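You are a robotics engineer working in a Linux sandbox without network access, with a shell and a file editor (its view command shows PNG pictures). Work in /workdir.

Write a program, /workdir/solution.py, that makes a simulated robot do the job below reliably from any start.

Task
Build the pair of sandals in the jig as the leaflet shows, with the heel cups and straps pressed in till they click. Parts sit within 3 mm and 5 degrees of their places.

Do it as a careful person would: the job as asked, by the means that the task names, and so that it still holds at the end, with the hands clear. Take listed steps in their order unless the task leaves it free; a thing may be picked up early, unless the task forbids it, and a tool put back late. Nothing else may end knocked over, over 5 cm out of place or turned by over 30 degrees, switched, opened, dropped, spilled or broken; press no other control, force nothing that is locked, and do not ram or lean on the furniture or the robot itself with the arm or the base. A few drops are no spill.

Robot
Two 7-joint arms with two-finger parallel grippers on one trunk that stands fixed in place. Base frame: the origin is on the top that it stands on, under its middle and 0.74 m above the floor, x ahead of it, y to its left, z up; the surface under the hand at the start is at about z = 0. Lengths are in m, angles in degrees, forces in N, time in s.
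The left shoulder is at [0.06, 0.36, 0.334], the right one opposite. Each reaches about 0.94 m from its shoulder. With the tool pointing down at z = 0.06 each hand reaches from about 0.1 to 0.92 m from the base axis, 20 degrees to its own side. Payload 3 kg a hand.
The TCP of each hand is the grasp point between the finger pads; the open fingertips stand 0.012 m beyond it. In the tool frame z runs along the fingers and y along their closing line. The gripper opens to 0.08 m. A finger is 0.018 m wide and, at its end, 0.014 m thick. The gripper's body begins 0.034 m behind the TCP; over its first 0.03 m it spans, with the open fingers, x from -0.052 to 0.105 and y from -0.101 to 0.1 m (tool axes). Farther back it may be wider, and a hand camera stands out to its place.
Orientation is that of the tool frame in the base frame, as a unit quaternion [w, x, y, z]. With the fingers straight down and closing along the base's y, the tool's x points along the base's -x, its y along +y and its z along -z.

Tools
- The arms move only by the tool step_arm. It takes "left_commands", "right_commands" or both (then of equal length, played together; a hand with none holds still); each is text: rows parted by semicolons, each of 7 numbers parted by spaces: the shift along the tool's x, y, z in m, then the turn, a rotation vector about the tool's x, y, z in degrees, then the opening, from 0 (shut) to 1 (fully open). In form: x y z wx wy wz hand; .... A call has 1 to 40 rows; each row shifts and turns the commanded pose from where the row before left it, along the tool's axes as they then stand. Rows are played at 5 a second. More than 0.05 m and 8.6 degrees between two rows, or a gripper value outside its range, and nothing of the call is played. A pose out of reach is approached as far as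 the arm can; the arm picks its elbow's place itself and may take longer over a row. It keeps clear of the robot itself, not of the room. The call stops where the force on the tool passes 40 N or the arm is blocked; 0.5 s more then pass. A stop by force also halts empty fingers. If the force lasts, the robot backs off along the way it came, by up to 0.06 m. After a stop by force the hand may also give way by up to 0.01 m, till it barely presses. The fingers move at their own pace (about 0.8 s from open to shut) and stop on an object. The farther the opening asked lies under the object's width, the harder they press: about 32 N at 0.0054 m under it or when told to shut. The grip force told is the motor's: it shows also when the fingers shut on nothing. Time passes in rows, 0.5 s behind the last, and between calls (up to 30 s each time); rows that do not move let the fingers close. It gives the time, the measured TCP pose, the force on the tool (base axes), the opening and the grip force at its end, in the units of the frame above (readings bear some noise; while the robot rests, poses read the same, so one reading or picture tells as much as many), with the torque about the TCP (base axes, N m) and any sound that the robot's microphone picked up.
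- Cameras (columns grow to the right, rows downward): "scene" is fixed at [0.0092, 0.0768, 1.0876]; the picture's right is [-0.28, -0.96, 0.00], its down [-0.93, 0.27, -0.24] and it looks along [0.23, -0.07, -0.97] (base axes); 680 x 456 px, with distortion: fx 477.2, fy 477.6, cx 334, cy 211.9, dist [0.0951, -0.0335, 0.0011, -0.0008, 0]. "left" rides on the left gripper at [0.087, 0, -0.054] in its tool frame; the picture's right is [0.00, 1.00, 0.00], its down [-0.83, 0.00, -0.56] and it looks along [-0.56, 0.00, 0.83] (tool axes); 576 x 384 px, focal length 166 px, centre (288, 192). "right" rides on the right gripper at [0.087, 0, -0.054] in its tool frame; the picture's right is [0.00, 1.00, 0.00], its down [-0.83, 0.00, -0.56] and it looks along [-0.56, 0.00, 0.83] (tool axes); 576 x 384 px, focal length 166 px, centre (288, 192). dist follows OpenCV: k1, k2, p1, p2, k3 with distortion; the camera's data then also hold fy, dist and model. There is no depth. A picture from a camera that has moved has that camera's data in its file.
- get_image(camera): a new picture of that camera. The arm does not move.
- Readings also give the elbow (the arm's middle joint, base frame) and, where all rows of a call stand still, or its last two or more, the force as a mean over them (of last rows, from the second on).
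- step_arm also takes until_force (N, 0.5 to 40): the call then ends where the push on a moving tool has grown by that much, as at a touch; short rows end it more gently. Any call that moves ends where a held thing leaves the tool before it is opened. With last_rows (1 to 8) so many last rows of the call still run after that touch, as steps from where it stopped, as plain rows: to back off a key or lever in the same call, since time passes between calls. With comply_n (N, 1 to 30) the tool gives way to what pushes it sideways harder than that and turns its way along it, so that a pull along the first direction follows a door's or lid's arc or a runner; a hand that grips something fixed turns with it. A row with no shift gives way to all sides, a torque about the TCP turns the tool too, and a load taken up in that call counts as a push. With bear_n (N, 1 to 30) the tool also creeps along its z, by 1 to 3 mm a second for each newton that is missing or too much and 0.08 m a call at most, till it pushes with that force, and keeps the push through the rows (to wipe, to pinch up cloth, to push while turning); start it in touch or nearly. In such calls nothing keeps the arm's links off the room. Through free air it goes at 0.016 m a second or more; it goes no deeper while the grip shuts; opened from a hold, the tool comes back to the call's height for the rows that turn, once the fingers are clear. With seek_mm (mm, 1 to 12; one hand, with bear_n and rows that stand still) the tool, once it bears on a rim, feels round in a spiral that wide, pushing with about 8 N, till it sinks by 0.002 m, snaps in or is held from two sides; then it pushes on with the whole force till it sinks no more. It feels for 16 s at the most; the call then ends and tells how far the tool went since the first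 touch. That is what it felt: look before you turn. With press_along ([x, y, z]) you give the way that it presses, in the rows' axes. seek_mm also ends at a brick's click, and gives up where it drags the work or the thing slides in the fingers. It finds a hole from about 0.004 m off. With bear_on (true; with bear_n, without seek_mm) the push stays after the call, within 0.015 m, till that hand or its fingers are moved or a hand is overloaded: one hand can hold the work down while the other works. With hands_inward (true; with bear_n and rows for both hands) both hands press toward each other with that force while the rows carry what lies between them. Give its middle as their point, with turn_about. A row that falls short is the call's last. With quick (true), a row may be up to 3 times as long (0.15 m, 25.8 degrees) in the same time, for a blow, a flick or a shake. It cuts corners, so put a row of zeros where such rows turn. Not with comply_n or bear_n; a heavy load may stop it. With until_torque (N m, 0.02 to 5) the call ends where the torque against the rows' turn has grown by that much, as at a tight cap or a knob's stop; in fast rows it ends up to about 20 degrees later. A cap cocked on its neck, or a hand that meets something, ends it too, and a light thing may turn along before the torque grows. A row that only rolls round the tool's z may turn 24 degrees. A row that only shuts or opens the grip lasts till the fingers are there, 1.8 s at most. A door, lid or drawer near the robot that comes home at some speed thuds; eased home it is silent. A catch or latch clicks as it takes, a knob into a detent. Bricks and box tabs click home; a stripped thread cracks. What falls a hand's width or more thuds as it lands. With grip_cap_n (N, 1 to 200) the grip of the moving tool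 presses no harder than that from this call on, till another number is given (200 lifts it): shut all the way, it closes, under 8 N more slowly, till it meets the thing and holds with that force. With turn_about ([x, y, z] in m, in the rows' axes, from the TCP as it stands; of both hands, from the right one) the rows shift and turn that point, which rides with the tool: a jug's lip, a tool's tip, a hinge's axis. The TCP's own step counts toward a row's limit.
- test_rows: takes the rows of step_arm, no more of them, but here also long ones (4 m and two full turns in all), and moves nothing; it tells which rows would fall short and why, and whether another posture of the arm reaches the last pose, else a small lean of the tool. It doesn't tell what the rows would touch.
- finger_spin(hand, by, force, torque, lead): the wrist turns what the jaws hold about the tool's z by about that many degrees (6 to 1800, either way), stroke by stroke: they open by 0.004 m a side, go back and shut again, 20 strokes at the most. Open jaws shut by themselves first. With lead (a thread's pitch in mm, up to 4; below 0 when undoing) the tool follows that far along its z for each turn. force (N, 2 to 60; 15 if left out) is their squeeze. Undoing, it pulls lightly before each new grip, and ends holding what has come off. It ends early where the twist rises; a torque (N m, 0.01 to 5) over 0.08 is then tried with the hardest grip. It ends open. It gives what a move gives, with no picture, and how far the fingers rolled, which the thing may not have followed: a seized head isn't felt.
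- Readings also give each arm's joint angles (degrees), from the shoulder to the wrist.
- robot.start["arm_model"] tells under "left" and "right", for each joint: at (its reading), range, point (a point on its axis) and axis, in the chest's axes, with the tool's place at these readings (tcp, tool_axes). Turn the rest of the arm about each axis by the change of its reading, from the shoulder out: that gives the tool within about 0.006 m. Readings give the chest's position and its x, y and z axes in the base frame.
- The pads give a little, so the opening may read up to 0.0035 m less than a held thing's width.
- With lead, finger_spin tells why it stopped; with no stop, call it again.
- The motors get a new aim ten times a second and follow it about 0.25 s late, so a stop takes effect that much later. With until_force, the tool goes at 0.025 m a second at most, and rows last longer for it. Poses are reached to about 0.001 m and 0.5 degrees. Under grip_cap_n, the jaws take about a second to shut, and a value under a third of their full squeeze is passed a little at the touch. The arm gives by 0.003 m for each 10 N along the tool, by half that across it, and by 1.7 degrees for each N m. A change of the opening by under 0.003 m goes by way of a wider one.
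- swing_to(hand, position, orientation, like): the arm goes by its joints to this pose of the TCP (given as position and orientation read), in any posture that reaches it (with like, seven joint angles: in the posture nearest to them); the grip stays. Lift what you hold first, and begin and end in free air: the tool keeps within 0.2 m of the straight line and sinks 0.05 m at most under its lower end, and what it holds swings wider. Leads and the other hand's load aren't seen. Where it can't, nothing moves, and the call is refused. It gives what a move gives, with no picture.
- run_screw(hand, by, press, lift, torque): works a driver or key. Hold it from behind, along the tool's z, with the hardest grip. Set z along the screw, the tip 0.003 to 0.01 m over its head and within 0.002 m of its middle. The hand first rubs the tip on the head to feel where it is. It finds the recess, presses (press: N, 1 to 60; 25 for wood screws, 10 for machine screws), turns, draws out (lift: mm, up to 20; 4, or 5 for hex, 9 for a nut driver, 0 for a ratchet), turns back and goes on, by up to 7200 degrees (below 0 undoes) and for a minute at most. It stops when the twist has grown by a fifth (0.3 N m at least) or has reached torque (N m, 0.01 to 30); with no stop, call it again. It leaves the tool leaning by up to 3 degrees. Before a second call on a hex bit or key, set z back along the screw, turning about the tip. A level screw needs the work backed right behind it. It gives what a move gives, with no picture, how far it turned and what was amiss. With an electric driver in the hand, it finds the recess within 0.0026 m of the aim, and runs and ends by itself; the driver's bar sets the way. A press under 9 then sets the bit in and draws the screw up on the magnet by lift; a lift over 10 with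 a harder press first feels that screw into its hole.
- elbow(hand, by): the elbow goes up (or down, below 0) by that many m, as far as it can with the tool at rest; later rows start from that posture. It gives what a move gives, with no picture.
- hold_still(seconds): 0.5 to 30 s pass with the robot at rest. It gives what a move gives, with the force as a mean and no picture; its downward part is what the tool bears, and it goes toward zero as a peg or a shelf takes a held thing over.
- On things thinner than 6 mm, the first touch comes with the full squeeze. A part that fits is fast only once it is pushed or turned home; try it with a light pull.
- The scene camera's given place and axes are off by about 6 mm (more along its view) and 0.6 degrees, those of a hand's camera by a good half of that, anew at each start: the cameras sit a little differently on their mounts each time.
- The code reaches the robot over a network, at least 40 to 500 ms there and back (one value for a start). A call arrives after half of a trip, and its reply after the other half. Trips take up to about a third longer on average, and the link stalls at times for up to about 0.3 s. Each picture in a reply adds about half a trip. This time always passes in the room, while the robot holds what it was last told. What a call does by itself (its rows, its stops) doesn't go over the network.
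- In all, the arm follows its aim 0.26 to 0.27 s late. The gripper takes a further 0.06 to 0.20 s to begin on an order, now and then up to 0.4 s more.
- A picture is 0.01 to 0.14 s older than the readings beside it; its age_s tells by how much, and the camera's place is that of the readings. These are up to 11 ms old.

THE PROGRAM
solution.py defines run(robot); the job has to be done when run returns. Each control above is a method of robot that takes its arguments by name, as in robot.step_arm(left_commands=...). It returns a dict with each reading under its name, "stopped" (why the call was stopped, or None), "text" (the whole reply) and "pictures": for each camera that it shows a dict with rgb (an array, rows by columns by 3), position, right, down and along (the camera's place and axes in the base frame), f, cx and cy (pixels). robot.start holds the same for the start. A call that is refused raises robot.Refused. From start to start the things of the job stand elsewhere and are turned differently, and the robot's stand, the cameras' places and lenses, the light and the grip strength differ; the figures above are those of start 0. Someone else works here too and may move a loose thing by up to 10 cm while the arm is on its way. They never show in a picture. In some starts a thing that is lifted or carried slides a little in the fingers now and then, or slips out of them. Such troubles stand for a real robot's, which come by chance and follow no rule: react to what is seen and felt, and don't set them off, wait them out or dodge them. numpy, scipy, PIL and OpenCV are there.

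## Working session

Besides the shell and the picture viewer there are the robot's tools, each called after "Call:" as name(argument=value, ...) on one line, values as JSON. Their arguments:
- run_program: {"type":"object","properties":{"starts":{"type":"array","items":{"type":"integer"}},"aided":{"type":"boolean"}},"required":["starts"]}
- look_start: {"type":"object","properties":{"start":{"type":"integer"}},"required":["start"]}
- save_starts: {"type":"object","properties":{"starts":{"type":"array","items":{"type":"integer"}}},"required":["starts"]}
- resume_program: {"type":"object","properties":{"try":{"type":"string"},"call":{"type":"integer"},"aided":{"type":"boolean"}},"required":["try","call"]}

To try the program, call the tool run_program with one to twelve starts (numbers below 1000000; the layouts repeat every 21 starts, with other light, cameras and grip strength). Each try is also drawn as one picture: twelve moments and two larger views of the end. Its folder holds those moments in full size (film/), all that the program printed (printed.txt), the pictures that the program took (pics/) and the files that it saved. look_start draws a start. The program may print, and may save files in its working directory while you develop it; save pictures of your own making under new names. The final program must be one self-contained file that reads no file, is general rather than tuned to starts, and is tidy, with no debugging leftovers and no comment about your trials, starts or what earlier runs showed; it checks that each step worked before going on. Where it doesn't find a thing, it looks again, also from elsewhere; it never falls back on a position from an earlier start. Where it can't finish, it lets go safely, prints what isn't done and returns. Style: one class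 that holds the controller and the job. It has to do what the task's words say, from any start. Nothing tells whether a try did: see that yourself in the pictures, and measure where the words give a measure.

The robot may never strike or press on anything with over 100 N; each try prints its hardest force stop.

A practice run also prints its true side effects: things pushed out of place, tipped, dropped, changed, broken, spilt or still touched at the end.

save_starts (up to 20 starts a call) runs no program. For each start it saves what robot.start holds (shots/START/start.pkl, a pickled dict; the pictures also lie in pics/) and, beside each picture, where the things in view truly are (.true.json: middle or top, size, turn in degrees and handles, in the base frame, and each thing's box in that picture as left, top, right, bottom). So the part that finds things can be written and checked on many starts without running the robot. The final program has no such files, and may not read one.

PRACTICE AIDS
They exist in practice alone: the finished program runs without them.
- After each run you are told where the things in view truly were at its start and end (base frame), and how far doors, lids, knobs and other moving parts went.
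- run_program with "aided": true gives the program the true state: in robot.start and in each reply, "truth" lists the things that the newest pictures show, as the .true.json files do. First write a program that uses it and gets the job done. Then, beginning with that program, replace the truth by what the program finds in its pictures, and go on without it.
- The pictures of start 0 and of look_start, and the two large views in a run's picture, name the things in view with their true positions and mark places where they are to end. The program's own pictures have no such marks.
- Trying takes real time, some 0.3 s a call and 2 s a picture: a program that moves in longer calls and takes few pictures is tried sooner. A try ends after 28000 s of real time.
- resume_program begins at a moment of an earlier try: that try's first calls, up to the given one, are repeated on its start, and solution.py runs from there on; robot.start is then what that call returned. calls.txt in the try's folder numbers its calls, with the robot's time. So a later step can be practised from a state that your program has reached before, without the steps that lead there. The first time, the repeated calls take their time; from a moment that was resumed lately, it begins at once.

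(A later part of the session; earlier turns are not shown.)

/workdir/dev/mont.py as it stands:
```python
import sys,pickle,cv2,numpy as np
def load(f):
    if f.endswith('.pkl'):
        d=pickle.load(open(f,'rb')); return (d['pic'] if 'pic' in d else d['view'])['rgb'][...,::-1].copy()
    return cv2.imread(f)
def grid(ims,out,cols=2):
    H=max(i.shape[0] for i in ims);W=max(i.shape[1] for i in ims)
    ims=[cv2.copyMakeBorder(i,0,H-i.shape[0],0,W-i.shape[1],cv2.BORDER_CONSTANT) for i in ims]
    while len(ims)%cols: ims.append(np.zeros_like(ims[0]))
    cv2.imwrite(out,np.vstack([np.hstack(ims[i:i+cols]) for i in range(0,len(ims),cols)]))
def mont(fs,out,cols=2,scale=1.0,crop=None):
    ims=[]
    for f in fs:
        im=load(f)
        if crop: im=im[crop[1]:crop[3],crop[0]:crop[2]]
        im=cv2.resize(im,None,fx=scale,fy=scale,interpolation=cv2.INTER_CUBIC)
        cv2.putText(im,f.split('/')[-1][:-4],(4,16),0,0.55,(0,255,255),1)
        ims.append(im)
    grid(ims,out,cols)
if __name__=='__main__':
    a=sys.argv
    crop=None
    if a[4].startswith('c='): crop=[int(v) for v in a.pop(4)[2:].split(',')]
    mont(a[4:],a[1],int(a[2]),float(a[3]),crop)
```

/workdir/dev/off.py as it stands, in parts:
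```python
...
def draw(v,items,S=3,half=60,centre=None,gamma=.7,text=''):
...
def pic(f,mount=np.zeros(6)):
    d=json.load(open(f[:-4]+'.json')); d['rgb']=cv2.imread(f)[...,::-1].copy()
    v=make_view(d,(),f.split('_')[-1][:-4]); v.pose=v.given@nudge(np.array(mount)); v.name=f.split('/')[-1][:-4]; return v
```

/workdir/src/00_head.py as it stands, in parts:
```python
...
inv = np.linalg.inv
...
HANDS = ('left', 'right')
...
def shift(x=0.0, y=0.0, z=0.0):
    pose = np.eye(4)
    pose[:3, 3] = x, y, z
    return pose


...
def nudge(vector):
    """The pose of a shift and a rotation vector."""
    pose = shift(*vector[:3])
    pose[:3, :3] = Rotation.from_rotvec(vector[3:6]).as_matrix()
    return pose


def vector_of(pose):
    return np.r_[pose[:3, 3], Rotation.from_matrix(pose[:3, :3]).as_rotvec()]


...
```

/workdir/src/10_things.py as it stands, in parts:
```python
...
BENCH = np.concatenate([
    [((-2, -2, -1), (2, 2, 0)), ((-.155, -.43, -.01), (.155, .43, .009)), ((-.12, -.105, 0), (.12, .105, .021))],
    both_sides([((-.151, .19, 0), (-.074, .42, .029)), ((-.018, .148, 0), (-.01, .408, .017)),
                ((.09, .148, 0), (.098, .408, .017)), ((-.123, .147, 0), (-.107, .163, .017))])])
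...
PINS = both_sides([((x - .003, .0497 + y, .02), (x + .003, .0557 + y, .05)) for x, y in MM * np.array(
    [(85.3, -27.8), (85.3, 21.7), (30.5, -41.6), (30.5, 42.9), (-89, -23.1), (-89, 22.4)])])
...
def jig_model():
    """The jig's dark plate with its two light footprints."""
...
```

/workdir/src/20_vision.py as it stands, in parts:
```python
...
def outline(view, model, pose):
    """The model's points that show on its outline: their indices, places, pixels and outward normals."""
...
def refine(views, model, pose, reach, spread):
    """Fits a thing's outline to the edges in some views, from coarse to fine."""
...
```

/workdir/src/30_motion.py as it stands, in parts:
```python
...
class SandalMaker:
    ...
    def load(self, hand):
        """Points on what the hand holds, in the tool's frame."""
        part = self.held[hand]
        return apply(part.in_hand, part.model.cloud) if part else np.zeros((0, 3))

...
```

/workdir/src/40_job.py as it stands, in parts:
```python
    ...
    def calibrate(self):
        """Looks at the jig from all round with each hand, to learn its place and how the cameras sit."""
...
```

Call:
run_program(starts=[2,8,3])

```text
start 2: the program crashed; ended at 372 s after 213 calls; force stops 0; side effects: none; picture: runs/016_start2/film.png
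truly, at the start (base frame, m): left sandal outsole middle [0.412, 0.365, 0.02], turned 0.0 degrees; left sandal midsole middle [0.412, 0.17, 0.022], turned 0.0 degrees; left sandal footbed middle [0.412, 0.268, 0.02], turned 0.0 degrees; heel cushion middle [0.252, 0.145, 0.021], turned -90.0 degrees; right sandal outsole middle [0.412, -0.386, 0.02], turned 0.0 degrees; right sandal midsole middle [0.412, -0.191, 0.022], turned 0.0 degrees; right sandal footbed middle [0.412, -0.288, 0.02], turned 0.0 degrees; heel cushion middle [0.252, -0.165, 0.021], turned -90.0 degrees; heel cup middle [0.212, 0.458, 0.025], turned -114.0 degrees; instep strap middle [0.328, 0.498, 0.01], turned 51.0 degrees; toe strap middle [0.178, 0.378, 0.01], turned -10.0 degrees; heel cup middle [0.163, -0.126, 0.025], turned 102.0 degrees; instep strap middle [0.179, -0.223, 0.01], turned -68.0 degrees; toe strap middle [0.189, -0.413, 0.013], turned 180.0 degrees; sandal leaflet middle [0.643, -0.016, 0.133], turned -91.0 degrees
truly, at the end (base frame, m): left sandal outsole middle [0.368, 0.043, 0.024], turned -1.0 degrees; left sandal midsole middle [0.412, 0.17, 0.022], turned 0.0 degrees; left sandal footbed middle [0.412, 0.268, 0.02], turned 0.0 degrees; heel cushion middle [0.252, 0.145, 0.021], turned -90.0 degrees; right sandal outsole middle [0.412, -0.386, 0.02], turned -1.0 degrees; right sandal midsole middle [0.412, -0.191, 0.022], turned 0.0 degrees; right sandal footbed middle [0.412, -0.288, 0.02], turned 0.0 degrees; heel cushion middle [0.252, -0.165, 0.021], turned -90.0 degrees; heel cup middle [0.212, 0.458, 0.025], turned -114.0 degrees; instep strap middle [0.328, 0.498, 0.01], turned 51.0 degrees; toe strap middle [0.178, 0.378, 0.01], turned -10.0 degrees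; heel cup middle [0.163, -0.126, 0.025], turned 102.0 degrees; instep strap middle [0.179, -0.223, 0.01], turned -68.0 degrees; sandal jig middle [0.367, -0.01, 0.03], turned -90.0 degrees; sandal board middle [0.367, -0.01, 0.015], turned -90.0 degrees; sandal leaflet middle [0.643, -0.016, 0.133], turned -91.0 degrees
ght 0 74.34 onward 48.74 width 0.05003 tool z [-0.0069  0.0051 -1.    ]
  330 c188 f038 fit right outsole 0.9315 doubt 0.3675 moved 1.453 [  49.3 -375.1   18.5    0.4    0.2   -0.5]
  331 c189  align [-0.2692 -0.1868 -0.3115] 0.1943
  335 c191  gripped right 0.0522 0.05003 [-0.0003 -0.      0.0005  0.0034 -0.0014 -0.0028] [-0.2, 0.6, 0.6]
  339 c194 f039 fit right outsole 0.843 doubt 0.9756 moved 1.565 [  48.8 -375.8   82.2   -0.4    0.3   -1.1]
  349 c202 f040 fit right outsole 0.6351 doubt 0.5885 moved 6.588 [  0.2 -51.9  70.4   3.   -1.9   0.5]
  349 c202  jig check 0.3938 doubt 0.255 [ 2.6122  1.5634  0.0003  0.0014 -0.0037 -5.7405]
  362 c209  jig check 0.4816 doubt 0.2089 [ 1.6882 -1.5641  0.0021 -0.0044 -0.0011 -6.2542]
Trying again: the place for the outsole is not where it was.
      measure:1487 <- place:1506 <- complete:1576
  362 c209  offers 0 None
      c211 step_arm stopped=stopped in row 17 (right hand): the force on the tool changed by as much as heard=None
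Trying again: the outsole could not be handed over.
      offer:1452 <- complete:1578
real 367 s, cpu 101 s
Traceback (most recent call last):
  File "solution.py", line 1578, in complete
    self.offer(holder, part)
    ~~~~~~~~~~^^^^^^^^^^^^^^
  File "solution.py", line 1452, in offer
    raise RuntimeError('the %s could not be handed over' % part.kind)
RuntimeError: the outsole could not be handed over

During handling of the above exception, another exception occurred:

Traceback (most recent call last):
  File "solution.py", line 1726, in run
    try: _inner(robot)
         ~~~~~~^^^^^^^
  File "solution.py", line 1700, in run
    SandalMaker(_Counted(robot)).run()
    ~~~~~~~~~~~~~~~~~~~~~~~~~~~~~~~~^^
  File "solution.py", line 1625, in run
    self.build()
    ~~~~~~~~~~^^
  File "solution.py", line 1619, in build
    self.complete(part)
    ~~~~~~~~~~~~~^^^^^^
  File "solution.py", line 1691, in _saved_complete
    _complete(s, part)
    ~~~~~~~~~^^^^^^^^^
  File "solution.py", line 1592, in complete
    self.back_off()
    ~~~~~~~~~~~~~^^
  File "solution.py", line 1683, in _counted_back_off
    if _troubles[0] >= TROUBLES: raise SystemError('too many troubles')
                                 ^^^^^^^^^^^^^^^^^^^^^^^^^^^^^^^^^^^^^^
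SystemError: too many troubles

start 8: the program crashed; ended at 554 s after 339 calls; force stops 0; side effects: none; picture: runs/016_start8/film.png
truly, at the start (base frame, m): left sandal outsole middle [0.412, 0.365, 0.02], turned 0.0 degrees; left sandal midsole middle [0.412, 0.17, 0.022], turned 0.0 degrees; left sandal footbed middle [0.412, 0.268, 0.02], turned 0.0 degrees; heel cushion middle [0.252, 0.145, 0.021], turned -90.0 degrees; right sandal outsole middle [0.412, -0.385, 0.02], turned 0.0 degrees; right sandal midsole middle [0.412, -0.19, 0.022], turned 0.0 degrees; right sandal footbed middle [0.412, -0.288, 0.02], turned 0.0 degrees; heel cushion middle [0.252, -0.165, 0.021], turned -90.0 degrees; heel cup middle [0.169, -0.01, 0.025], turned -167.0 degrees; instep strap middle [0.174, 0.193, 0.01], turned -74.0 degrees; toe strap middle [0.243, 0.427, 0.023], turned 93.0 degrees; heel cup middle [0.188, -0.289, 0.025], turned 19.0 degrees; instep strap middle [0.189, -0.147, 0.03], turned -130.0 degrees; toe strap middle [0.242, -0.484, 0.023], turned 118.0 degrees; sandal leaflet middle [0.637, -0.01, 0.133], turned -90.0 degrees; sandal jig middle [0.367, -0.01, 0.03], turned -90.0 degrees
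truly, at the end (base frame, m): left sandal outsole middle [0.367, 0.042, 0.024], turned 0.0 degrees; left sandal midsole middle [0.367, 0.043, 0.032], turned 0.0 degrees; left sandal footbed middle [0.367, 0.043, 0.039], turned 0.0 degrees; heel cushion middle [0.252, 0.145, 0.021], turned -90.0 degrees; right sandal outsole middle [0.368, -0.062, 0.024], turned 0.0 degrees; right sandal midsole middle [0.367, -0.063, 0.032], turned 0.0 degrees; right sandal footbed middle [0.367, -0.063, 0.039], turned 0.0 degrees; heel cushion middle [0.252, -0.165, 0.021], turned -90.0 degrees; heel cup middle [0.169, -0.01, 0.025], turned -167.0 degrees; instep strap middle [0.174, 0.193, 0.01], turned -74.0 degrees; toe strap middle [0.243, 0.427, 0.023], turned 93.0 degrees; heel cup middle [0.188, -0.289, 0.025], turned 19.0 degrees; instep strap middle [0.189, -0.147, 0.03], turned -130.0 degrees; toe strap middle [0.242, -0.484, 0.023], turned 118.0 degrees; sandal jig middle [0.367, -0.01, 0.03], turned -90.0 degrees; sandal board middle [0.367, -0.01, 0.015], turned -90.0 degrees
4, 0.3] 
      c334 step_arm stopped=stopped in row 3 (right hand): the force on the tool changed by as much as  heard=None
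  548 c334  lowered stopped in row 3 (right hand): 4.063 [0.2, 0.2, 0.2] 
      c335 step_arm stopped=stopped in row 3 (right hand): the force on the tool changed by as much as  heard=None
  550 c335  lowered stopped in row 3 (right hand): 4.057 [0.1, 0.0, 2.1] 
  554 c339 f059 fit right footbed 0.7803 doubt 0.2552 moved 2.087 [ -0.  -52.8  36.4   0.5   0.2  -0. ]
The right footbed is in place.
==== left cushion from call 339
Trying again: there is no room to grip a cushion.
      plan_pick:1372 <- pick:1379 <- complete:1589
Trying again: there is no room to grip a cushion.
      plan_pick:1372 <- pick:1379 <- complete:1589
Trying again: there is no room to grip a cushion.
      plan_pick:1372 <- pick:1379 <- complete:1589
Trying again: there is no room to grip a cushion.
      plan_pick:1372 <- pick:1379 <- complete:1589
real 555 s, cpu 103 s
Traceback (most recent call last):
  File "solution.py", line 1589, in complete
    self.pick(part)
    ~~~~~~~~~^^^^^^
  File "solution.py", line 1379, in pick
    hand, index, before = self.plan_pick(part)
                          ~~~~~~~~~~~~~~^^^^^^
  File "solution.py", line 1372, in plan_pick
    raise RuntimeError('there is no room to grip a %s' % part.kind)
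RuntimeError: there is no room to grip a cushion

During handling of the above exception, another exception occurred:

Traceback (most recent call last):
  File "solution.py", line 1726, in run
    try: _inner(robot)
         ~~~~~~^^^^^^^
  File "solution.py", line 1700, in run
    SandalMaker(_Counted(robot)).run()
    ~~~~~~~~~~~~~~~~~~~~~~~~~~~~~~~~^^
  File "solution.py", line 1625, in run
    self.build()
    ~~~~~~~~~~^^
  File "solution.py", line 1619, in build
    self.complete(part)
    ~~~~~~~~~~~~~^^^^^^
  File "solution.py", line 1691, in _saved_complete
    _complete(s, part)
    ~~~~~~~~~^^^^^^^^^
  File "solution.py", line 1592, in complete
    self.back_off()
    ~~~~~~~~~~~~~^^
  File "solution.py", line 1683, in _counted_back_off
    if _troubles[0] >= TROUBLES: raise SystemError('too many troubles')
                                 ^^^^^^^^^^^^^^^^^^^^^^^^^^^^^^^^^^^^^^
SystemError: too many troubles

start 3: the program crashed; ended at 419 s after 219 calls; force stops 0; side effects: sd outsole left is still touched; picture: runs/016_start3/film.png
truly, at the start (base frame, m): left sandal outsole middle [0.412, 0.265, 0.02], turned 0.0 degrees; left sandal midsole middle [0.412, 0.07, 0.022], turned 0.0 degrees; left sandal footbed middle [0.412, 0.168, 0.02], turned 0.0 degrees; heel cushion middle [0.252, 0.045, 0.021], turned -90.0 degrees; right sandal outsole middle [0.412, -0.485, 0.02], turned 0.0 degrees; right sandal midsole middle [0.412, -0.29, 0.022], turned 0.0 degrees; right sandal footbed middle [0.412, -0.388, 0.02], turned 0.0 degrees; heel cushion middle [0.252, -0.265, 0.021], turned -90.0 degrees; heel cup middle [0.167, -0.132, 0.025], turned -92.0 degrees; instep strap middle [0.174, -0.032, 0.01], turned 102.0 degrees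; toe strap middle [0.199, 0.341, 0.023], turned 157.0 degrees; heel cup middle [0.197, -0.573, 0.025], turned -69.0 degrees; instep strap middle [0.132, -0.176, 0.01], turned -7.0 degrees; toe strap middle [0.147, -0.451, 0.023], turned 121.0 degrees; sandal leaflet middle [0.637, -0.11, 0.133], turned -90.0 degrees; sandal jig middle [0.367, -0.11, 0.03], turned -90.0 degrees
truly, at the end (base frame, m): left sandal outsole middle [0.367, -0.058, 0.074], turned 0.0 degrees; left sandal midsole middle [0.412, 0.07, 0.022], turned 0.0 degrees; left sandal footbed middle [0.412, 0.168, 0.02], turned 0.0 degrees; heel cushion middle [0.252, 0.045, 0.021], turned -90.0 degrees; right sandal outsole middle [0.412, -0.485, 0.02], turned 0.0 degrees; right sandal midsole middle [0.412, -0.29, 0.022], turned 0.0 degrees; right sandal footbed middle [0.412, -0.388, 0.02], turned 0.0 degrees; heel cushion middle [0.252, -0.265, 0.021], turned -90.0 degrees; heel cup middle [0.167, -0.132, 0.025], turned -92.0 degrees; instep strap middle [0.174, -0.032, 0.01], turned 102.0 degrees; instep strap middle [0.132, -0.176, 0.01], turned -7.0 degrees; toe strap middle [0.147, -0.451, 0.023], turned 121.0 degrees; sandal jig middle [0.367, -0.11, 0.03], turned -90.0 degrees; sandal board middle [0.367, -0.11, 0.015], turned -90.0 degrees; sandal leaflet middle [0.637, -0.11, 0.133], turned -90.0 degrees
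.3628 moved 4.023 [ 2.1 51.6 67.5  1.4  0.3 -1. ]
  356 c189  jig check 0.2593 doubt 0.2611 [ 1.8087  1.9396 -0.0004  0.0008 -0.0011  1.9777]
Trying again: the left arm found no way to its goal.
      travel:1043 <- park:1085 <- locate_jig:1173 <- measure:1486 <- place:1506
  375 c198 f031 fit left outsole 0.5972 doubt 0.3405 moved 0.7446 [ 0.1 53.1 68.2 -0.2  0.1 -0. ]
  375 c198  jig check 0.3756 doubt 0.223 [ 1.6649 -2.4453  0.0005 -0.0024  0.004   1.3045]
  391 c205  jig check 0.5007 doubt 0.2317 [ 0.7    -4.9278  0.0003  0.0018  0.0026 -0.6796]
Trying again: the place for the outsole is not where it was.
      measure:1487 <- place:1506 <- complete:1576
  409 c215 f032 fit left outsole 0.4485 doubt 0.5427 moved 4.562 [ 1.5 50.9 69.2  1.4  0.7 -1.2]
  418 c219 f033 fit left outsole 0.5806 doubt 0.368 moved 7.44 [ 1.1 54.1 66.1 -1.2  3.3  1.5]
Trying again: the outsole has moved in the fingers.
      measure:1483 <- place:1506 <- complete:1576
real 403 s, cpu 113 s
Traceback (most recent call last):
  File "solution.py", line 1576, in complete
    self.place(holder, part, plan)
    ~~~~~~~~~~^^^^^^^^^^^^^^^^^^^^
  File "solution.py", line 1506, in place
    self.measure(hand, part)
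    ~~~~~~~~~~~~^^^^^^^^^^^^
  File "solution.py", line 1483, in measure
    raise RuntimeError('the %s has moved in the fingers' % part.kind)
RuntimeError: the outsole has moved in the fingers

During handling of the above exception, another exception occurred:

Traceback (most recent call last):
  File "solution.py", line 1726, in run
    try: _inner(robot)
         ~~~~~~^^^^^^^
  File "solution.py", line 1700, in run
    SandalMaker(_Counted(robot)).run()
    ~~~~~~~~~~~~~~~~~~~~~~~~~~~~~~~~^^
  File "solution.py", line 1625, in run
    self.build()
    ~~~~~~~~~~^^
  File "solution.py", line 1619, in build
    self.complete(part)
    ~~~~~~~~~~~~~^^^^^^
  File "solution.py", line 1691, in _saved_complete
    _complete(s, part)
    ~~~~~~~~~^^^^^^^^^
  File "solution.py", line 1592, in complete
    self.back_off()
    ~~~~~~~~~~~~~^^
  File "solution.py", line 1683, in _counted_back_off
    if _troubles[0] >= TROUBLES: raise SystemError('too many troubles')
                                 ^^^^^^^^^^^^^^^^^^^^^^^^^^^^^^^^^^^^^^
SystemError: too many troubles
```

```bash
cd /workdir; cat > dev/p.sh <<'E'
#!/bin/bash
# p.sh run_dir : compact log
grep -v "align\|^  File\|^    [a-z~^_]\|^   *[~^]" /workdir/runs/$1/printed.txt | sed 's/the force on the tool changed by as much as *heard=None/F/; s/ fit / /; s/stopped in row/row/; s/  */ /g; s/\[ /[/g' | cut -c1-${2:-170}
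E
chmod +x dev/p.sh; dev/p.sh 016_start2 260 | head -80; grep touch runs/016_start[38]/printed.txt | cut -d: -f2
```

```text
 12 c3 jig 0.8588 [0.3774 -0.0178 0.0008 -0.0005 -0.0001 0.0046]
 21 c7 jig 0.937 [0.3656 -0.0073 0.0026 -0.0004 0.0002 0.0012]
 78 c37 calibrated [0.8682 0.7474 0. 0.8742 0.6438 0.0967 0.9045 0.8757 0.7477 0. 0.7941 0.791 ] [0.3669 -0.0108 -0.0038 0.0004 0.0003 -0.0072] [0.0019 0.0024 0.0067 0.0018 -0.0017 0.0052] [0.0067 0.0022 0.0066 -0.0006 -0.0008 0.0059]
 108 c58 f001 left outsole 0.8555 doubt 0.3294 moved 553.2 [44.4 377.8 15.4 -0.9 0.2 0.4]
 108 c58 f002 right outsole 0.8463 doubt 0.5432 moved 566.3 [49.4 -374.3 17.7 0.3 0.4 -0.2]
 108 c58 f003 left midsole 0.6535 doubt 0.3006 moved 447.8 [45.4 181.9 17.4 -0.7 -0. 0.3]
 108 c58 f004 right midsole 0.702 doubt 0.3953 moved 456 [48. -178.8 19. -0.3 0.4 -0.1]
 108 c58 f005 left footbed 0.7546 doubt 0.2512 moved 493.1 [44.4 279.7 16.7 -0.7 -0.3 0.4]
 108 c58 f006 right footbed 0.5203 doubt 0.3887 moved 505.7 [49.6 -276.5 18.5 0.3 -0.1 -0.3]
 108 c58 f007 right footbed 0.3957 doubt 0.4533 moved 492.9 [44. 277.2 17.7 -1. -0.8 -1. ]
 108 c58 f008 right footbed 0.5203 doubt 0.3887 moved 505.7 [49.6 -276.5 18.5 0.3 -0.1 -0.3]
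 108 c58 f009 right footbed 0.3957 doubt 0.4533 moved 492.9 [44. 277.2 17.7 -1. -0.8 -1. ]
 108 c58 f010 right footbed 0.1072 doubt 6.047 moved 730.2 [197.8 30.3 1.6 -0.7 0.3 137.9]
 108 c58 f011 right footbed 0.05633 doubt 7.498 moved 683.1 [229.5 -3.9 3. -0.2 0. -74.8]
 108 c58 f012 right footbed 0.5179 doubt 0.384 moved 505.7 [49.6 -276.5 18.5 0.2 -0.1 -0.3]
 108 c58 f013 right footbed 0.1324 doubt 0.861 moved 495.2 [-114.5 -331.7 32.8 2. 0.8 -85. ]
 108 c58 f014 left cushion 0.6117 doubt 2.789 moved 297.9 [-115.3 153.1 19.6 -28. 6.8 -73.2]
 108 c58 f015 right cushion 0.6656 doubt 2.603 moved 304.7 [-112.7 -153.7 21.2 -20. -11.7 -3.3]
 108 c58 f016 left instep strap 0.3635 doubt 1.044 moved 635 [-39.5 489.4 25.4 25.3 97.2 91.4]
 108 c58 f017 left instep strap 0.6359 doubt 0.6965 moved 639.1 [-48. 499.4 10.9 -38.1 81.4 41.7]
 108 c58 f018 right instep strap 0.6888 doubt 0.5653 moved 326 [-196.1 -205.3 12.6 105.7 -36.3 104.3]
 108 c58 f019 left toe strap 0.5977 doubt 0.5093 moved 476.3 [-179.5 -401.5 16. 17.3 77.2 -13. ]
 108 c58 f020 right toe strap 0.5322 doubt 1.015 moved 431.4 [-198.6 388.6 13.4 135. -5.6 111.8]
 108 c58 f021 left heel cup 0.7033 doubt 0.6459 moved 539.6 [-156.7 466.8 18.8 0.6 2.3 -115.4]
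 108 c58 f022 right heel cup 0.7544 doubt 0.6627 moved 236.9 [-202.9 -114.2 20.7 -0.8 1.1 103. ]
 169 c80 f023 right footbed 0.6167 doubt 0.6024 moved 503.2 [47.4 -275.9 18.7 -0.2 -0. -0.1]
touch left 0.0359 [0.4, 0.5, 0.6]
touch left 0.0343 [-0.2, 0.2, 0.0]
touch left 0.0334 [-0.8, -0.3, 0.2]
touch left 0.0334 [0.2, 0.3, 3.3]
touch left 0.0334 [-1.2, 1.6, 6.2]
touch right 0.0352 [-0.4, -0.4, -0.9]
touch right 0.0342 [-0.5, -0.8, 0.3]
touch right 0.0336 [-0.6, 0.0, 0.1]
touch right 0.0333 [-0.5, -0.9, 3.3]
touch right 0.0333 [-2.2, -1.5, 7.0]
==== left outsole from call 102
 202 c102 pick plan left 0 77.41 onward 48.57 width 0.05003 tool z [-0.0047 -0.0159 -0.9999]
 208 c106 f024 left outsole 0.8797 doubt 0.3905 moved 2.569 [45.5 377.4 16.8 -0.6 -0.2 0.2]
 213 c109 gripped left 0.0525 0.05003 [-0.0006 -0.0002 0.0009 -0.0016 -0. 0.0021] [0.8, 0.1, -0.1]
 217 c112 f025 left outsole 0.8588 doubt 0.4987 moved 2.333 [44.6 378.5 82.2 0.1 -0. -0.5]
 224 c118 f026 left outsole 0.6332 doubt 0.912 moved 3.797 [0.3 53.6 68.8 -1.1 -0.6 1. ]
 224 c118 jig check 0.5151 doubt 0.1754 [1.8557 -0.61 0.002 -0.0106 0.0004 2.6177]
 227 c122 f027 left outsole 0.6654 doubt 0.8934 moved 2.241 [0.7 52.5 52.2 -1.2 0.7 -0. ]
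 227 c122 jig check 0.5088 doubt 0.2246 [0.3183 -0.0333 0.0021 -0.0189 -0.002 0.8833]
 229 c125 f028 left outsole 0.6694 doubt 0.8978 moved 0.3771 [0.1 52.7 53.1 -0.3 0.2 -0. ]
 229 c125 jig check 0.5057 doubt 0.2241 [-0.2368 0.0019 0.0017 -0.0138 -0.0042 -0.0749]
 c126 step_arm stopped=row 2 (left hand): the force on the tool changed by as much as w heard=None
 231 c126 lowered row 2 (left hand): 31.47 [-0.6, 0.7, -0.2] 
 c127 step_arm stopped=row 4 (left hand): the force on the tool changed by as much as w heard=None
 232 c127 lowered row 4 (left hand): 31.15 [0.5, -0.6, -0.8] 
 c128 step_arm stopped=row 4 (left hand): the force on the tool changed by as much as w heard=None
 233 c128 lowered row 4 (left hand): 31.2 [0.4, -0.5, -0.6] 
 239 c134 f029 left outsole 0.6291 doubt 0.9472 moved 7.707 [0.4 50.8 61.9 -3.1 -1.9 -1.2]
 239 c134 jig check 0.3842 doubt 0.3215 [0.1017 -0.3194 0.0005 -0.0024 -0.0032 -0.2292]
 252 c141 jig check 0.4031 doubt 0.183 [-2.8899 1.4896 -0.0006 -0.0019 -0.0022 -3.3851]
Trying again: the place for the outsole is not where it was.
 measure:1487 <- place:1506 <- complete:1576
 252 c141 offers 0 None
 c144 step_arm stopped=row 16 (left hand): F
Trying again: the outsole could not be handed over.
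 offer:1452 <- complete:1578
 278 c154 f030 left outsole 0.447 doubt 0.5315 moved 7.892 [44.6 377.2 19.2 0.7 0.6 1.4]
 278 c154 f031 left outsole 0.556 doubt 0.4603 moved 11.09 [46.4 378.3 18.2 -0.7 1.8 2.2]
 283 c156 f032 left outsole 0.6123 doubt 0.3816 moved 7.151 [44.7 374.6 19.4 2.2 0.5 0.8]
 283 c156 pick plan left 1 98.92 onward 68.87 width 0.05003 tool z [-0.0085 0.038 -0.9992]
 289 c160 f033 left outsole 0.8679 doubt 0.4423 moved 4.887 [41.4 375.9 17.1 1.1 0. 1.3]
 294 c163 gripped left 0.0505 0.05003 [0.0003 0.0003 0.0006 0.0025 0.0002 -0.0005] [-1.5, 0.1, -0.2]
 299 c166 f034 left outsole 0.8901 doubt 0.3946 moved 3.387 [41.8 376. 81.6 0. -0. 3. ]
 308 c174 f035 left outsole 0.6616 doubt 0.3545 moved 0.6744 [-0.1 53. 67.8 -0.3 -0.1 0.2]
 308 c174 jig check 0.5086 doubt 0.2448 [-0.0495 -0.5182 0. 0.0044 -0.0018 1.4079]
 310 c177 f036 left outsole 0.6722 doubt 0.3592 moved 0.7309 [0.3 52.6 52.7 0.3 0.1 0.2]
 310 c177 jig check 0.476 doubt 0.2838 [-0.0793 0.0619 0. 0.0035 -0.0002 3.5009]
 c178 step_arm stopped=row 13 (left hand): F
 315 c178 lowered row 13 (left hand): 7.267 [-0.2, 1.1, 0.0] 
 318 c182 f037 left outsole 0.7374 doubt 0.4685 moved 4.448 [0.7 53.8 21.3 -0.1 -0. -1. ]
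The left outsole is in place.
==== right outsole from call 182
 318 c182 pick plan right 0 74.34 onward 48.74 width 0.05003 tool z [-0.0069 0.0051 -1. ]
 330 c188 f038 right outsole 0.9315 doubt 0.3675 moved 1.453 [49.3 -375.1 18.5 0.4 0.2 -0.5]
touch left 0.0365 [-0.3, 0.2, -0.2]
touch left 0.0355 [-0.3, 0.5, 0.3]
touch left 0.0345 [-1.0, -0.3, -0.7]
touch left 0.0335 [-0.6, 0.3, 0.4]
touch left 0.0334 [-0.5, -0.2, 1.9]
touch left 0.0334 [-1.4, -1.8, 2.9]
touch left 0.0334 [-1.7, 0.8, 6.4]
touch right 0.0369 [0.4, -0.9, -0.5]
touch right 0.0355 [-0.5, -0.9, 0.0]
touch right 0.0343 [-0.1, -0.6, 0.1]
touch right 0.0333 [-0.5, 0.7, 0.0]
touch right 0.0332 [-0.5, -0.2, 2.1]
touch right 0.0332 [-1.1, -0.5, 6.8]
touch left 0.0377 [0.7, 0.2, 0.5]
touch left 0.0366 [0.0, -0.1, 0.0]
touch left 0.0354 [0.0, -0.8, -0.7]
touch left 0.0344 [0.6, -0.7, -0.5]
touch left 0.0335 [0.8, -0.4, 0.3]
touch left 0.0333 [-1.2, 1.5, 2.7]
touch left 0.0333 [-0.7, -1.2, 5.5]
touch right 0.038 [-0.1, -0.2, -0.2]
touch right 0.0372 [-0.3, -0.3, -0.1]
touch right 0.036 [0.0, 1.2, -0.3]
touch right 0.0352 [-0.2, 0.5, 0.2]
touch right 0.0336 [-0.2, -0.3, -0.5]
touch right 0.0333 [0.2, -0.9, 1.7]
touch right 0.0333 [0.4, 3.1, 3.1]
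touch right 0.0333 [-3.2, 1.9, 6.5]
```

```bash
cd /workdir && grep -h calibrated runs/016_start[38]/printed.txt; cat > /tmp/a1.py <<'E'
exec(open('dev/off.py').read())
M={'left':[0.0019,0.0024,0.0067,0.0018,-0.0017,0.0052],'right':[0.0067,0.0022,0.0066,-0.0006,-0.0008,0.0059]}
jig=nudge(np.array([0.3669,-0.0108,-0.0038,0.0004,0.0003,-0.0072]))
jm=jig_model()
ims=[]
fs=[f for f in sorted(glob.glob('runs/016_start2/pics/*.png')) if 'scene' not in f and '000_' not in f][:12]
for f in fs:
    v=pic(f,M[f[:-4].split('_')[-1]])
    ims.append(draw(v,[(jm,jig)],.8,0,text=v.name))
grid(ims,'v/a.png',3)
E
python3 /tmp/a1.py
```

```text
   79 c38  calibrated [0.7041 0.6125 0.     0.4884 0.7018 0.3978 0.5464 0.2173 0.754  0.6459 0.8362 0.2192] [ 0.3663 -0.1107 -0.0011  0.0008 -0.0004 -0.0028] [ 0.0022  0.0004  0.005  -0.0033  0.0012  0.0005] [0.0042 0.0029 0.001  0.0017 0.0021 0.0065]
  141 c68  calibrated [0.1573 0.8299 0.     0.8042 0.849  0.7126 0.4327 0.7588 0.     0.7627 0.9079 0.6563] [ 0.366  -0.1078 -0.0025  0.0002  0.0001  0.0018] [ 0.0027 -0.0033  0.0092 -0.0009  0.0061  0.0004] [ 0.0043  0.0004  0.0059  0.0004  0.002  -0.001 ]
   82 c37  calibrated [0.9166 0.876  0.9071 0.8962 0.8943 0.9052 0.947  0.922  0.8822 0.8035 0.7641 0.8632] [ 0.367  -0.01   -0.0016  0.0001  0.0003  0.0005] [-0.0008 -0.0056  0.0038  0.0062 -0.0059  0.0044] [-0.0007  0.0008  0.0075 -0.0046  0.0001  0.0008]
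```

View /workdir/v/a.png

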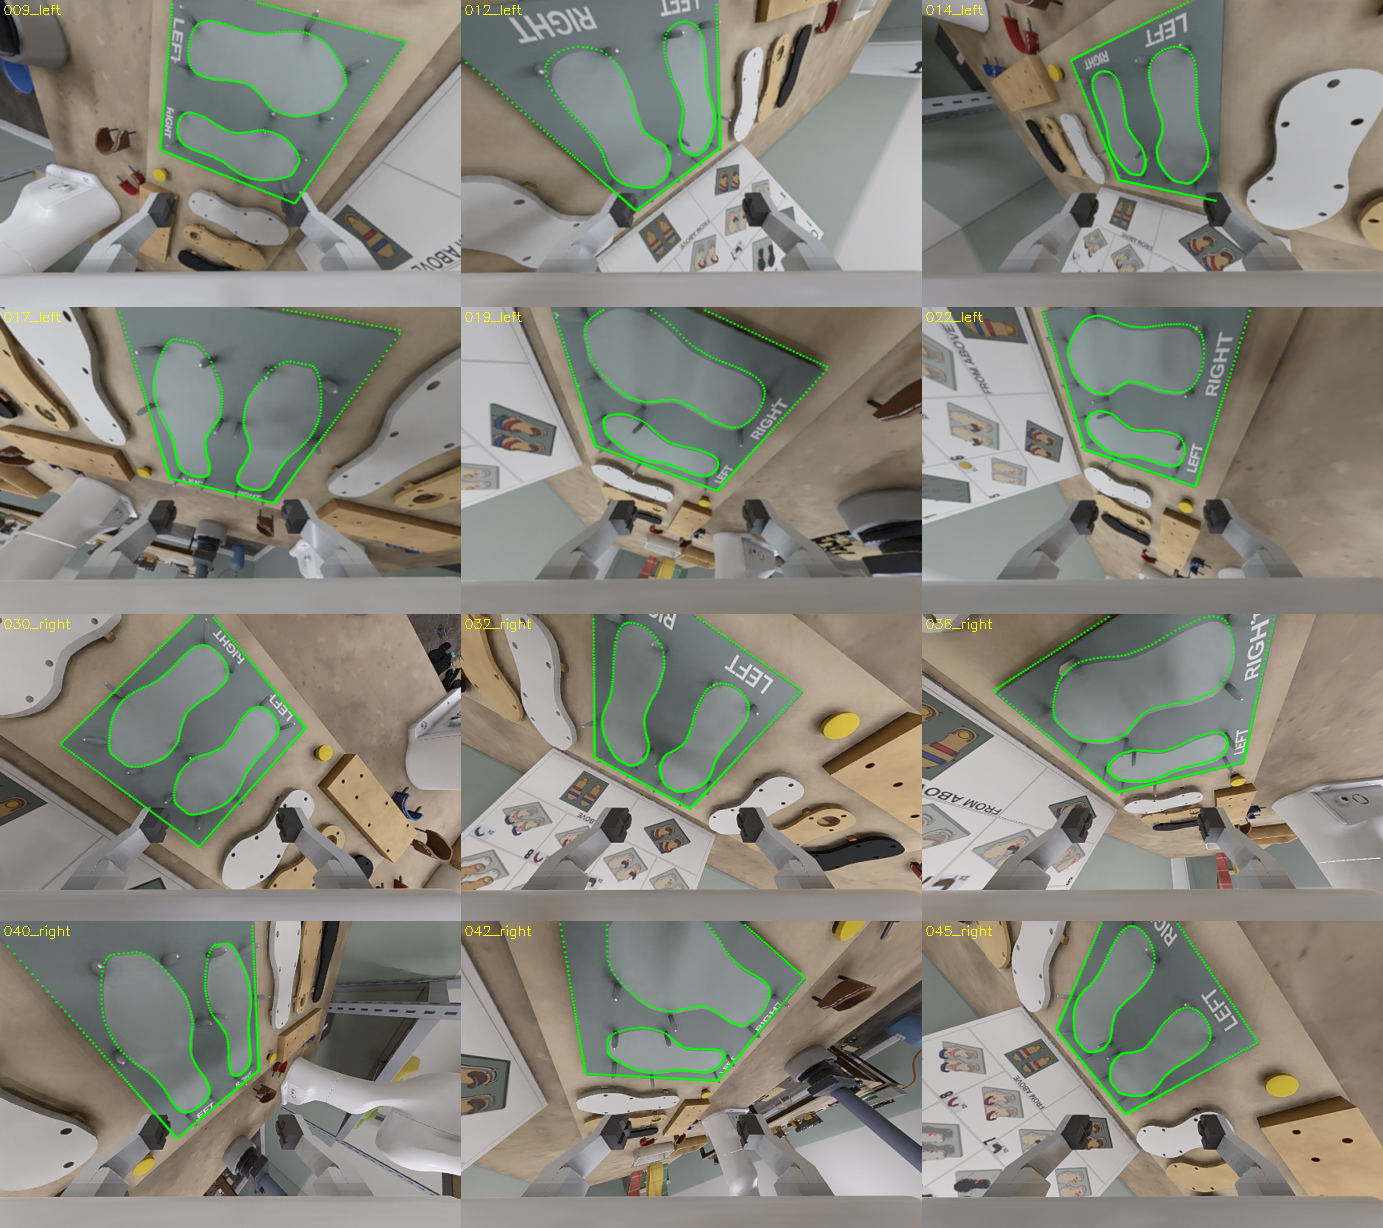

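```bash
cd /workdir && cat > /tmp/a1.py <<'E'
exec(open('dev/off.py').read())
jm=jig_model()
for run,jy,M in (('016_start2',-.0103,{'left':[0.0019,0.0001,0.0047,-0.0033,-0.0005,0.0056],'right':[0.0046,0.0006,0.0059,-0.0073,0.0039,0.0027]}),('016_start8',-.01,{'left':[-0.0008,-0.0056,0.0038,0.0062,-0.0059,0.0044],'right':[-0.0007,0.0008,0.0075,-0.0046,0.0001,0.0008]})):
  jig=shift(.367,jy,0)
  fs=[f for f in sorted(glob.glob('runs/%s/pics/*.png'%run)) if 'scene' not in f and '000_' not in f][:12]
  for f in fs:
    v=pic(f,M[f[:-4].split('_')[-1]])
    fit=refine([v],jm,jig,.012,(.02,.02,.02,.05,.05,.05))
    print(v.name,json.load(open(f[:-4]+'.json'))['age_s'],'%.2f'%fit.score,vector_of(inv(jig)@fit.pose)*1e3)
E
python3 /tmp/a1.py; sed -n 8,22p runs/016_start2/calls.txt | tr '\n' ';';  sed -n 8,22p runs/016_start8/calls.txt | tr '\n' ';'
```

```text
009_left 0.047 0.92 [ 0.5   0.81 -2.02 -3.42 -0.53 -3.15]
012_left 0.031 0.83 [ 0.73  1.28 -1.02 -5.38  2.37 -6.47]
014_left 0.024 0.89 [ 0.15  0.2  -1.74  2.58 -2.74 -3.83]
017_left 0.054 0.91 [ 0.32  0.3  -1.87  1.92  4.18 -3.43]
019_left 0.052 0.86 [ 0.85  0.61 -1.88  3.49  1.36 -3.74]
022_left 0.028 0.88 [ 0.67  0.54 -1.95  4.11 -1.87 -3.82]
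030_right 0.049 0.93 [ 0.74  0.17 -1.84  2.59 -1.7  -4.73]
032_right 0.045 0.88 [ 0.57  0.31 -1.18  5.97 -1.77 -3.19]
036_right 0.042 0.89 [ 0.87  1.03 -1.18  1.93  2.66 -3.82]
040_right 0.046 0.86 [-0.63 -0.15 -2.02  2.39 -3.78 -3.13]
042_right 0.041 0.88 [ 0.35  0.95 -1.19  0.51  1.53 -3.38]
045_right 0.032 0.88 [ 0.27  0.3  -1.35  7.18 -1.73 -2.95]
009_left 0.041 0.90 [ 0.01  0.03 -1.46  1.9   1.6   0.61]
012_left 0.027 0.93 [-0.02 -0.26 -1.44 -0.7  -0.99  0.24]
014_left 0.022 0.94 [ 0.12 -0.11 -1.46 -2.52  2.11  1.57]
018_left 0.031 0.91 [ 0.44 -0.25 -1.49  3.25  3.12 -0.04]
021_left 0.048 0.84 [ 0.05 -0.52 -1.67  2.99  1.57  0.09]
023_left 0.05 0.89 [ 0.47 -0.03 -1.12 -2.12  0.54  0.66]
030_right 0.039 0.92 [ 0.03 -0.04 -1.56 -0.55  1.26  1.72]
032_right 0.026 0.87 [ 0.65 -0.25 -1.55 -0.07  4.06  0.1 ]
036_right 0.048 0.92 [ 0.31  0.57 -1.51 -2.53  2.99  1.59]
040_right 0.033 0.85 [-0.55 -0.47 -1.25  3.72 -1.63  2.43]
042_right 0.023 0.83 [-0.35  0.54 -1.15 -2.18 -0.78  1.  ]
045_right 0.05 0.89 [-0.01 -0.05 -1.29  2.39  2.33  0.93]
8 25.3 s swing_to;9 25.6 s get_image;10 30.0 s swing_to;11 30.1 s get_image;12 33.8 s swing_to;13 33.9 s get_image;14 36.8 s swing_to;15 36.9 s get_image;16 39.3 s swing_to;17 39.5 s get_image;18 42.3 s swing_to;19 44.9 s swing_to;20 46.9 s swing_to;21 49.4 s swing_to;22 51.9 s swing_to;8 26.0 s swing_to;9 26.2 s get_image;10 29.6 s swing_to;11 29.9 s get_image;12 34.7 s swing_to;13 37.9 s swing_to;14 38.1 s get_image;15 40.9 s swing_to;16 41.1 s get_image;17 44.4 s swing_to;18 44.5 s get_image;19 46.0 s swing_to;20 48.9 s swing_to;21 50.0 s swing_to;22 54.3 s swing_to;
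```

```bash
cd /workdir && cat > /tmp/a1.py <<'E'
exec(open('dev/off.py').read())
jm=jig_model(); run='016_start2'
fs=[f for f in sorted(glob.glob('runs/%s/pics/*.png'%run)) if 'scene' not in f and '000_' not in f][:12]
j0=nudge(np.array([0.3656,-0.0073,0.0026,-0.0004,0.0002,0.0012]))
grow=np.array([[-1],[1]])
for blk in ([],[(j0,BENCH[1:]-grow*.0015),(j0,PINS)]):
    vs=[pic(f) for f in fs]
    for v in vs: v.blockers=blk
    jig,m,sc=calibrate(vs,jm,j0,{h:np.eye(4) for h in HANDS})
    print(np.array(sc),vector_of(jig)*1e3,[vector_of(x)*1e3 for x in m.values()])
    print([len(outline(v,jm,jig)[0]) for v in vs])
E
python3 /tmp/a1.py; grep -n "def calibrate" -A22 src/40_job.py
```

```text
[0.91 0.8  0.85 0.9  0.82 0.87 0.89 0.85 0.86 0.76 0.85 0.82] [367.54  -9.83  -0.72   1.23  -0.02  -2.39] [array([ 1.15,  1.2 ,  3.86, -1.15,  1.81,  5.26]), array([ 5.08,  0.82,  5.01, -6.25,  3.87, -0.35])]
[556, 521, 506, 550, 541, 517, 580, 549, 545, 513, 510, 551]
[0.84 0.63 0.85 0.72 0.7  0.13 0.83 0.9  0.6  0.9  0.8  0.92] [368.44 -11.24  -1.92   0.74  -0.59  -1.71] [array([1.99, 3.1 , 4.97, 2.82, 0.51, 2.17]), array([ 4.84,  1.37,  4.6 , -3.44,  4.63,  1.47])]
[148, 71, 114, 100, 85, 1, 141, 63, 94, 68, 91, 61]
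51:    def calibrate(self):
52-        """Looks at the jig from all round with each hand, to learn its place and how the cameras sit."""
53-        for _ in range(3):
54-            views = []
55-            for hand in HANDS:
56-                for turn_taken in range(6):
57-                    own = [view for view in views if view.hand == hand]
58-                    views.append(self.look(hand, apply(self.jig, self.jig_model.cloud[::8] * (.8, .8, 1)), .2, own[-3:],
59-                                           flattest=50 if turn_taken else 70))
60-                    if len(views) == 1:
61-                        self.spot_jig(views, self.jig, (.05, .05))
62-                        self.bench = self.jig
63-                self.park(hand)
64-            jig, mounts, scores = calibrate(views, self.jig_model, self.jig, self.mount)
65-            self.note('calibrated', np.array(scores), vector_of(jig), *(vector_of(mounts[hand]) for hand in HANDS))
66-            if min(np.median(np.reshape(scores, (2, -1)), 1)) > .6:
67-                self.bench, self.jig, self.mount = jig, jig, mounts
68-                return
69-        raise RuntimeError('the jig could not be measured')
70-
71-    def survey(self, wanted):
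72-        """Looks over the bench until the wanted parts are found."""
73-        for _ in range(3):
```

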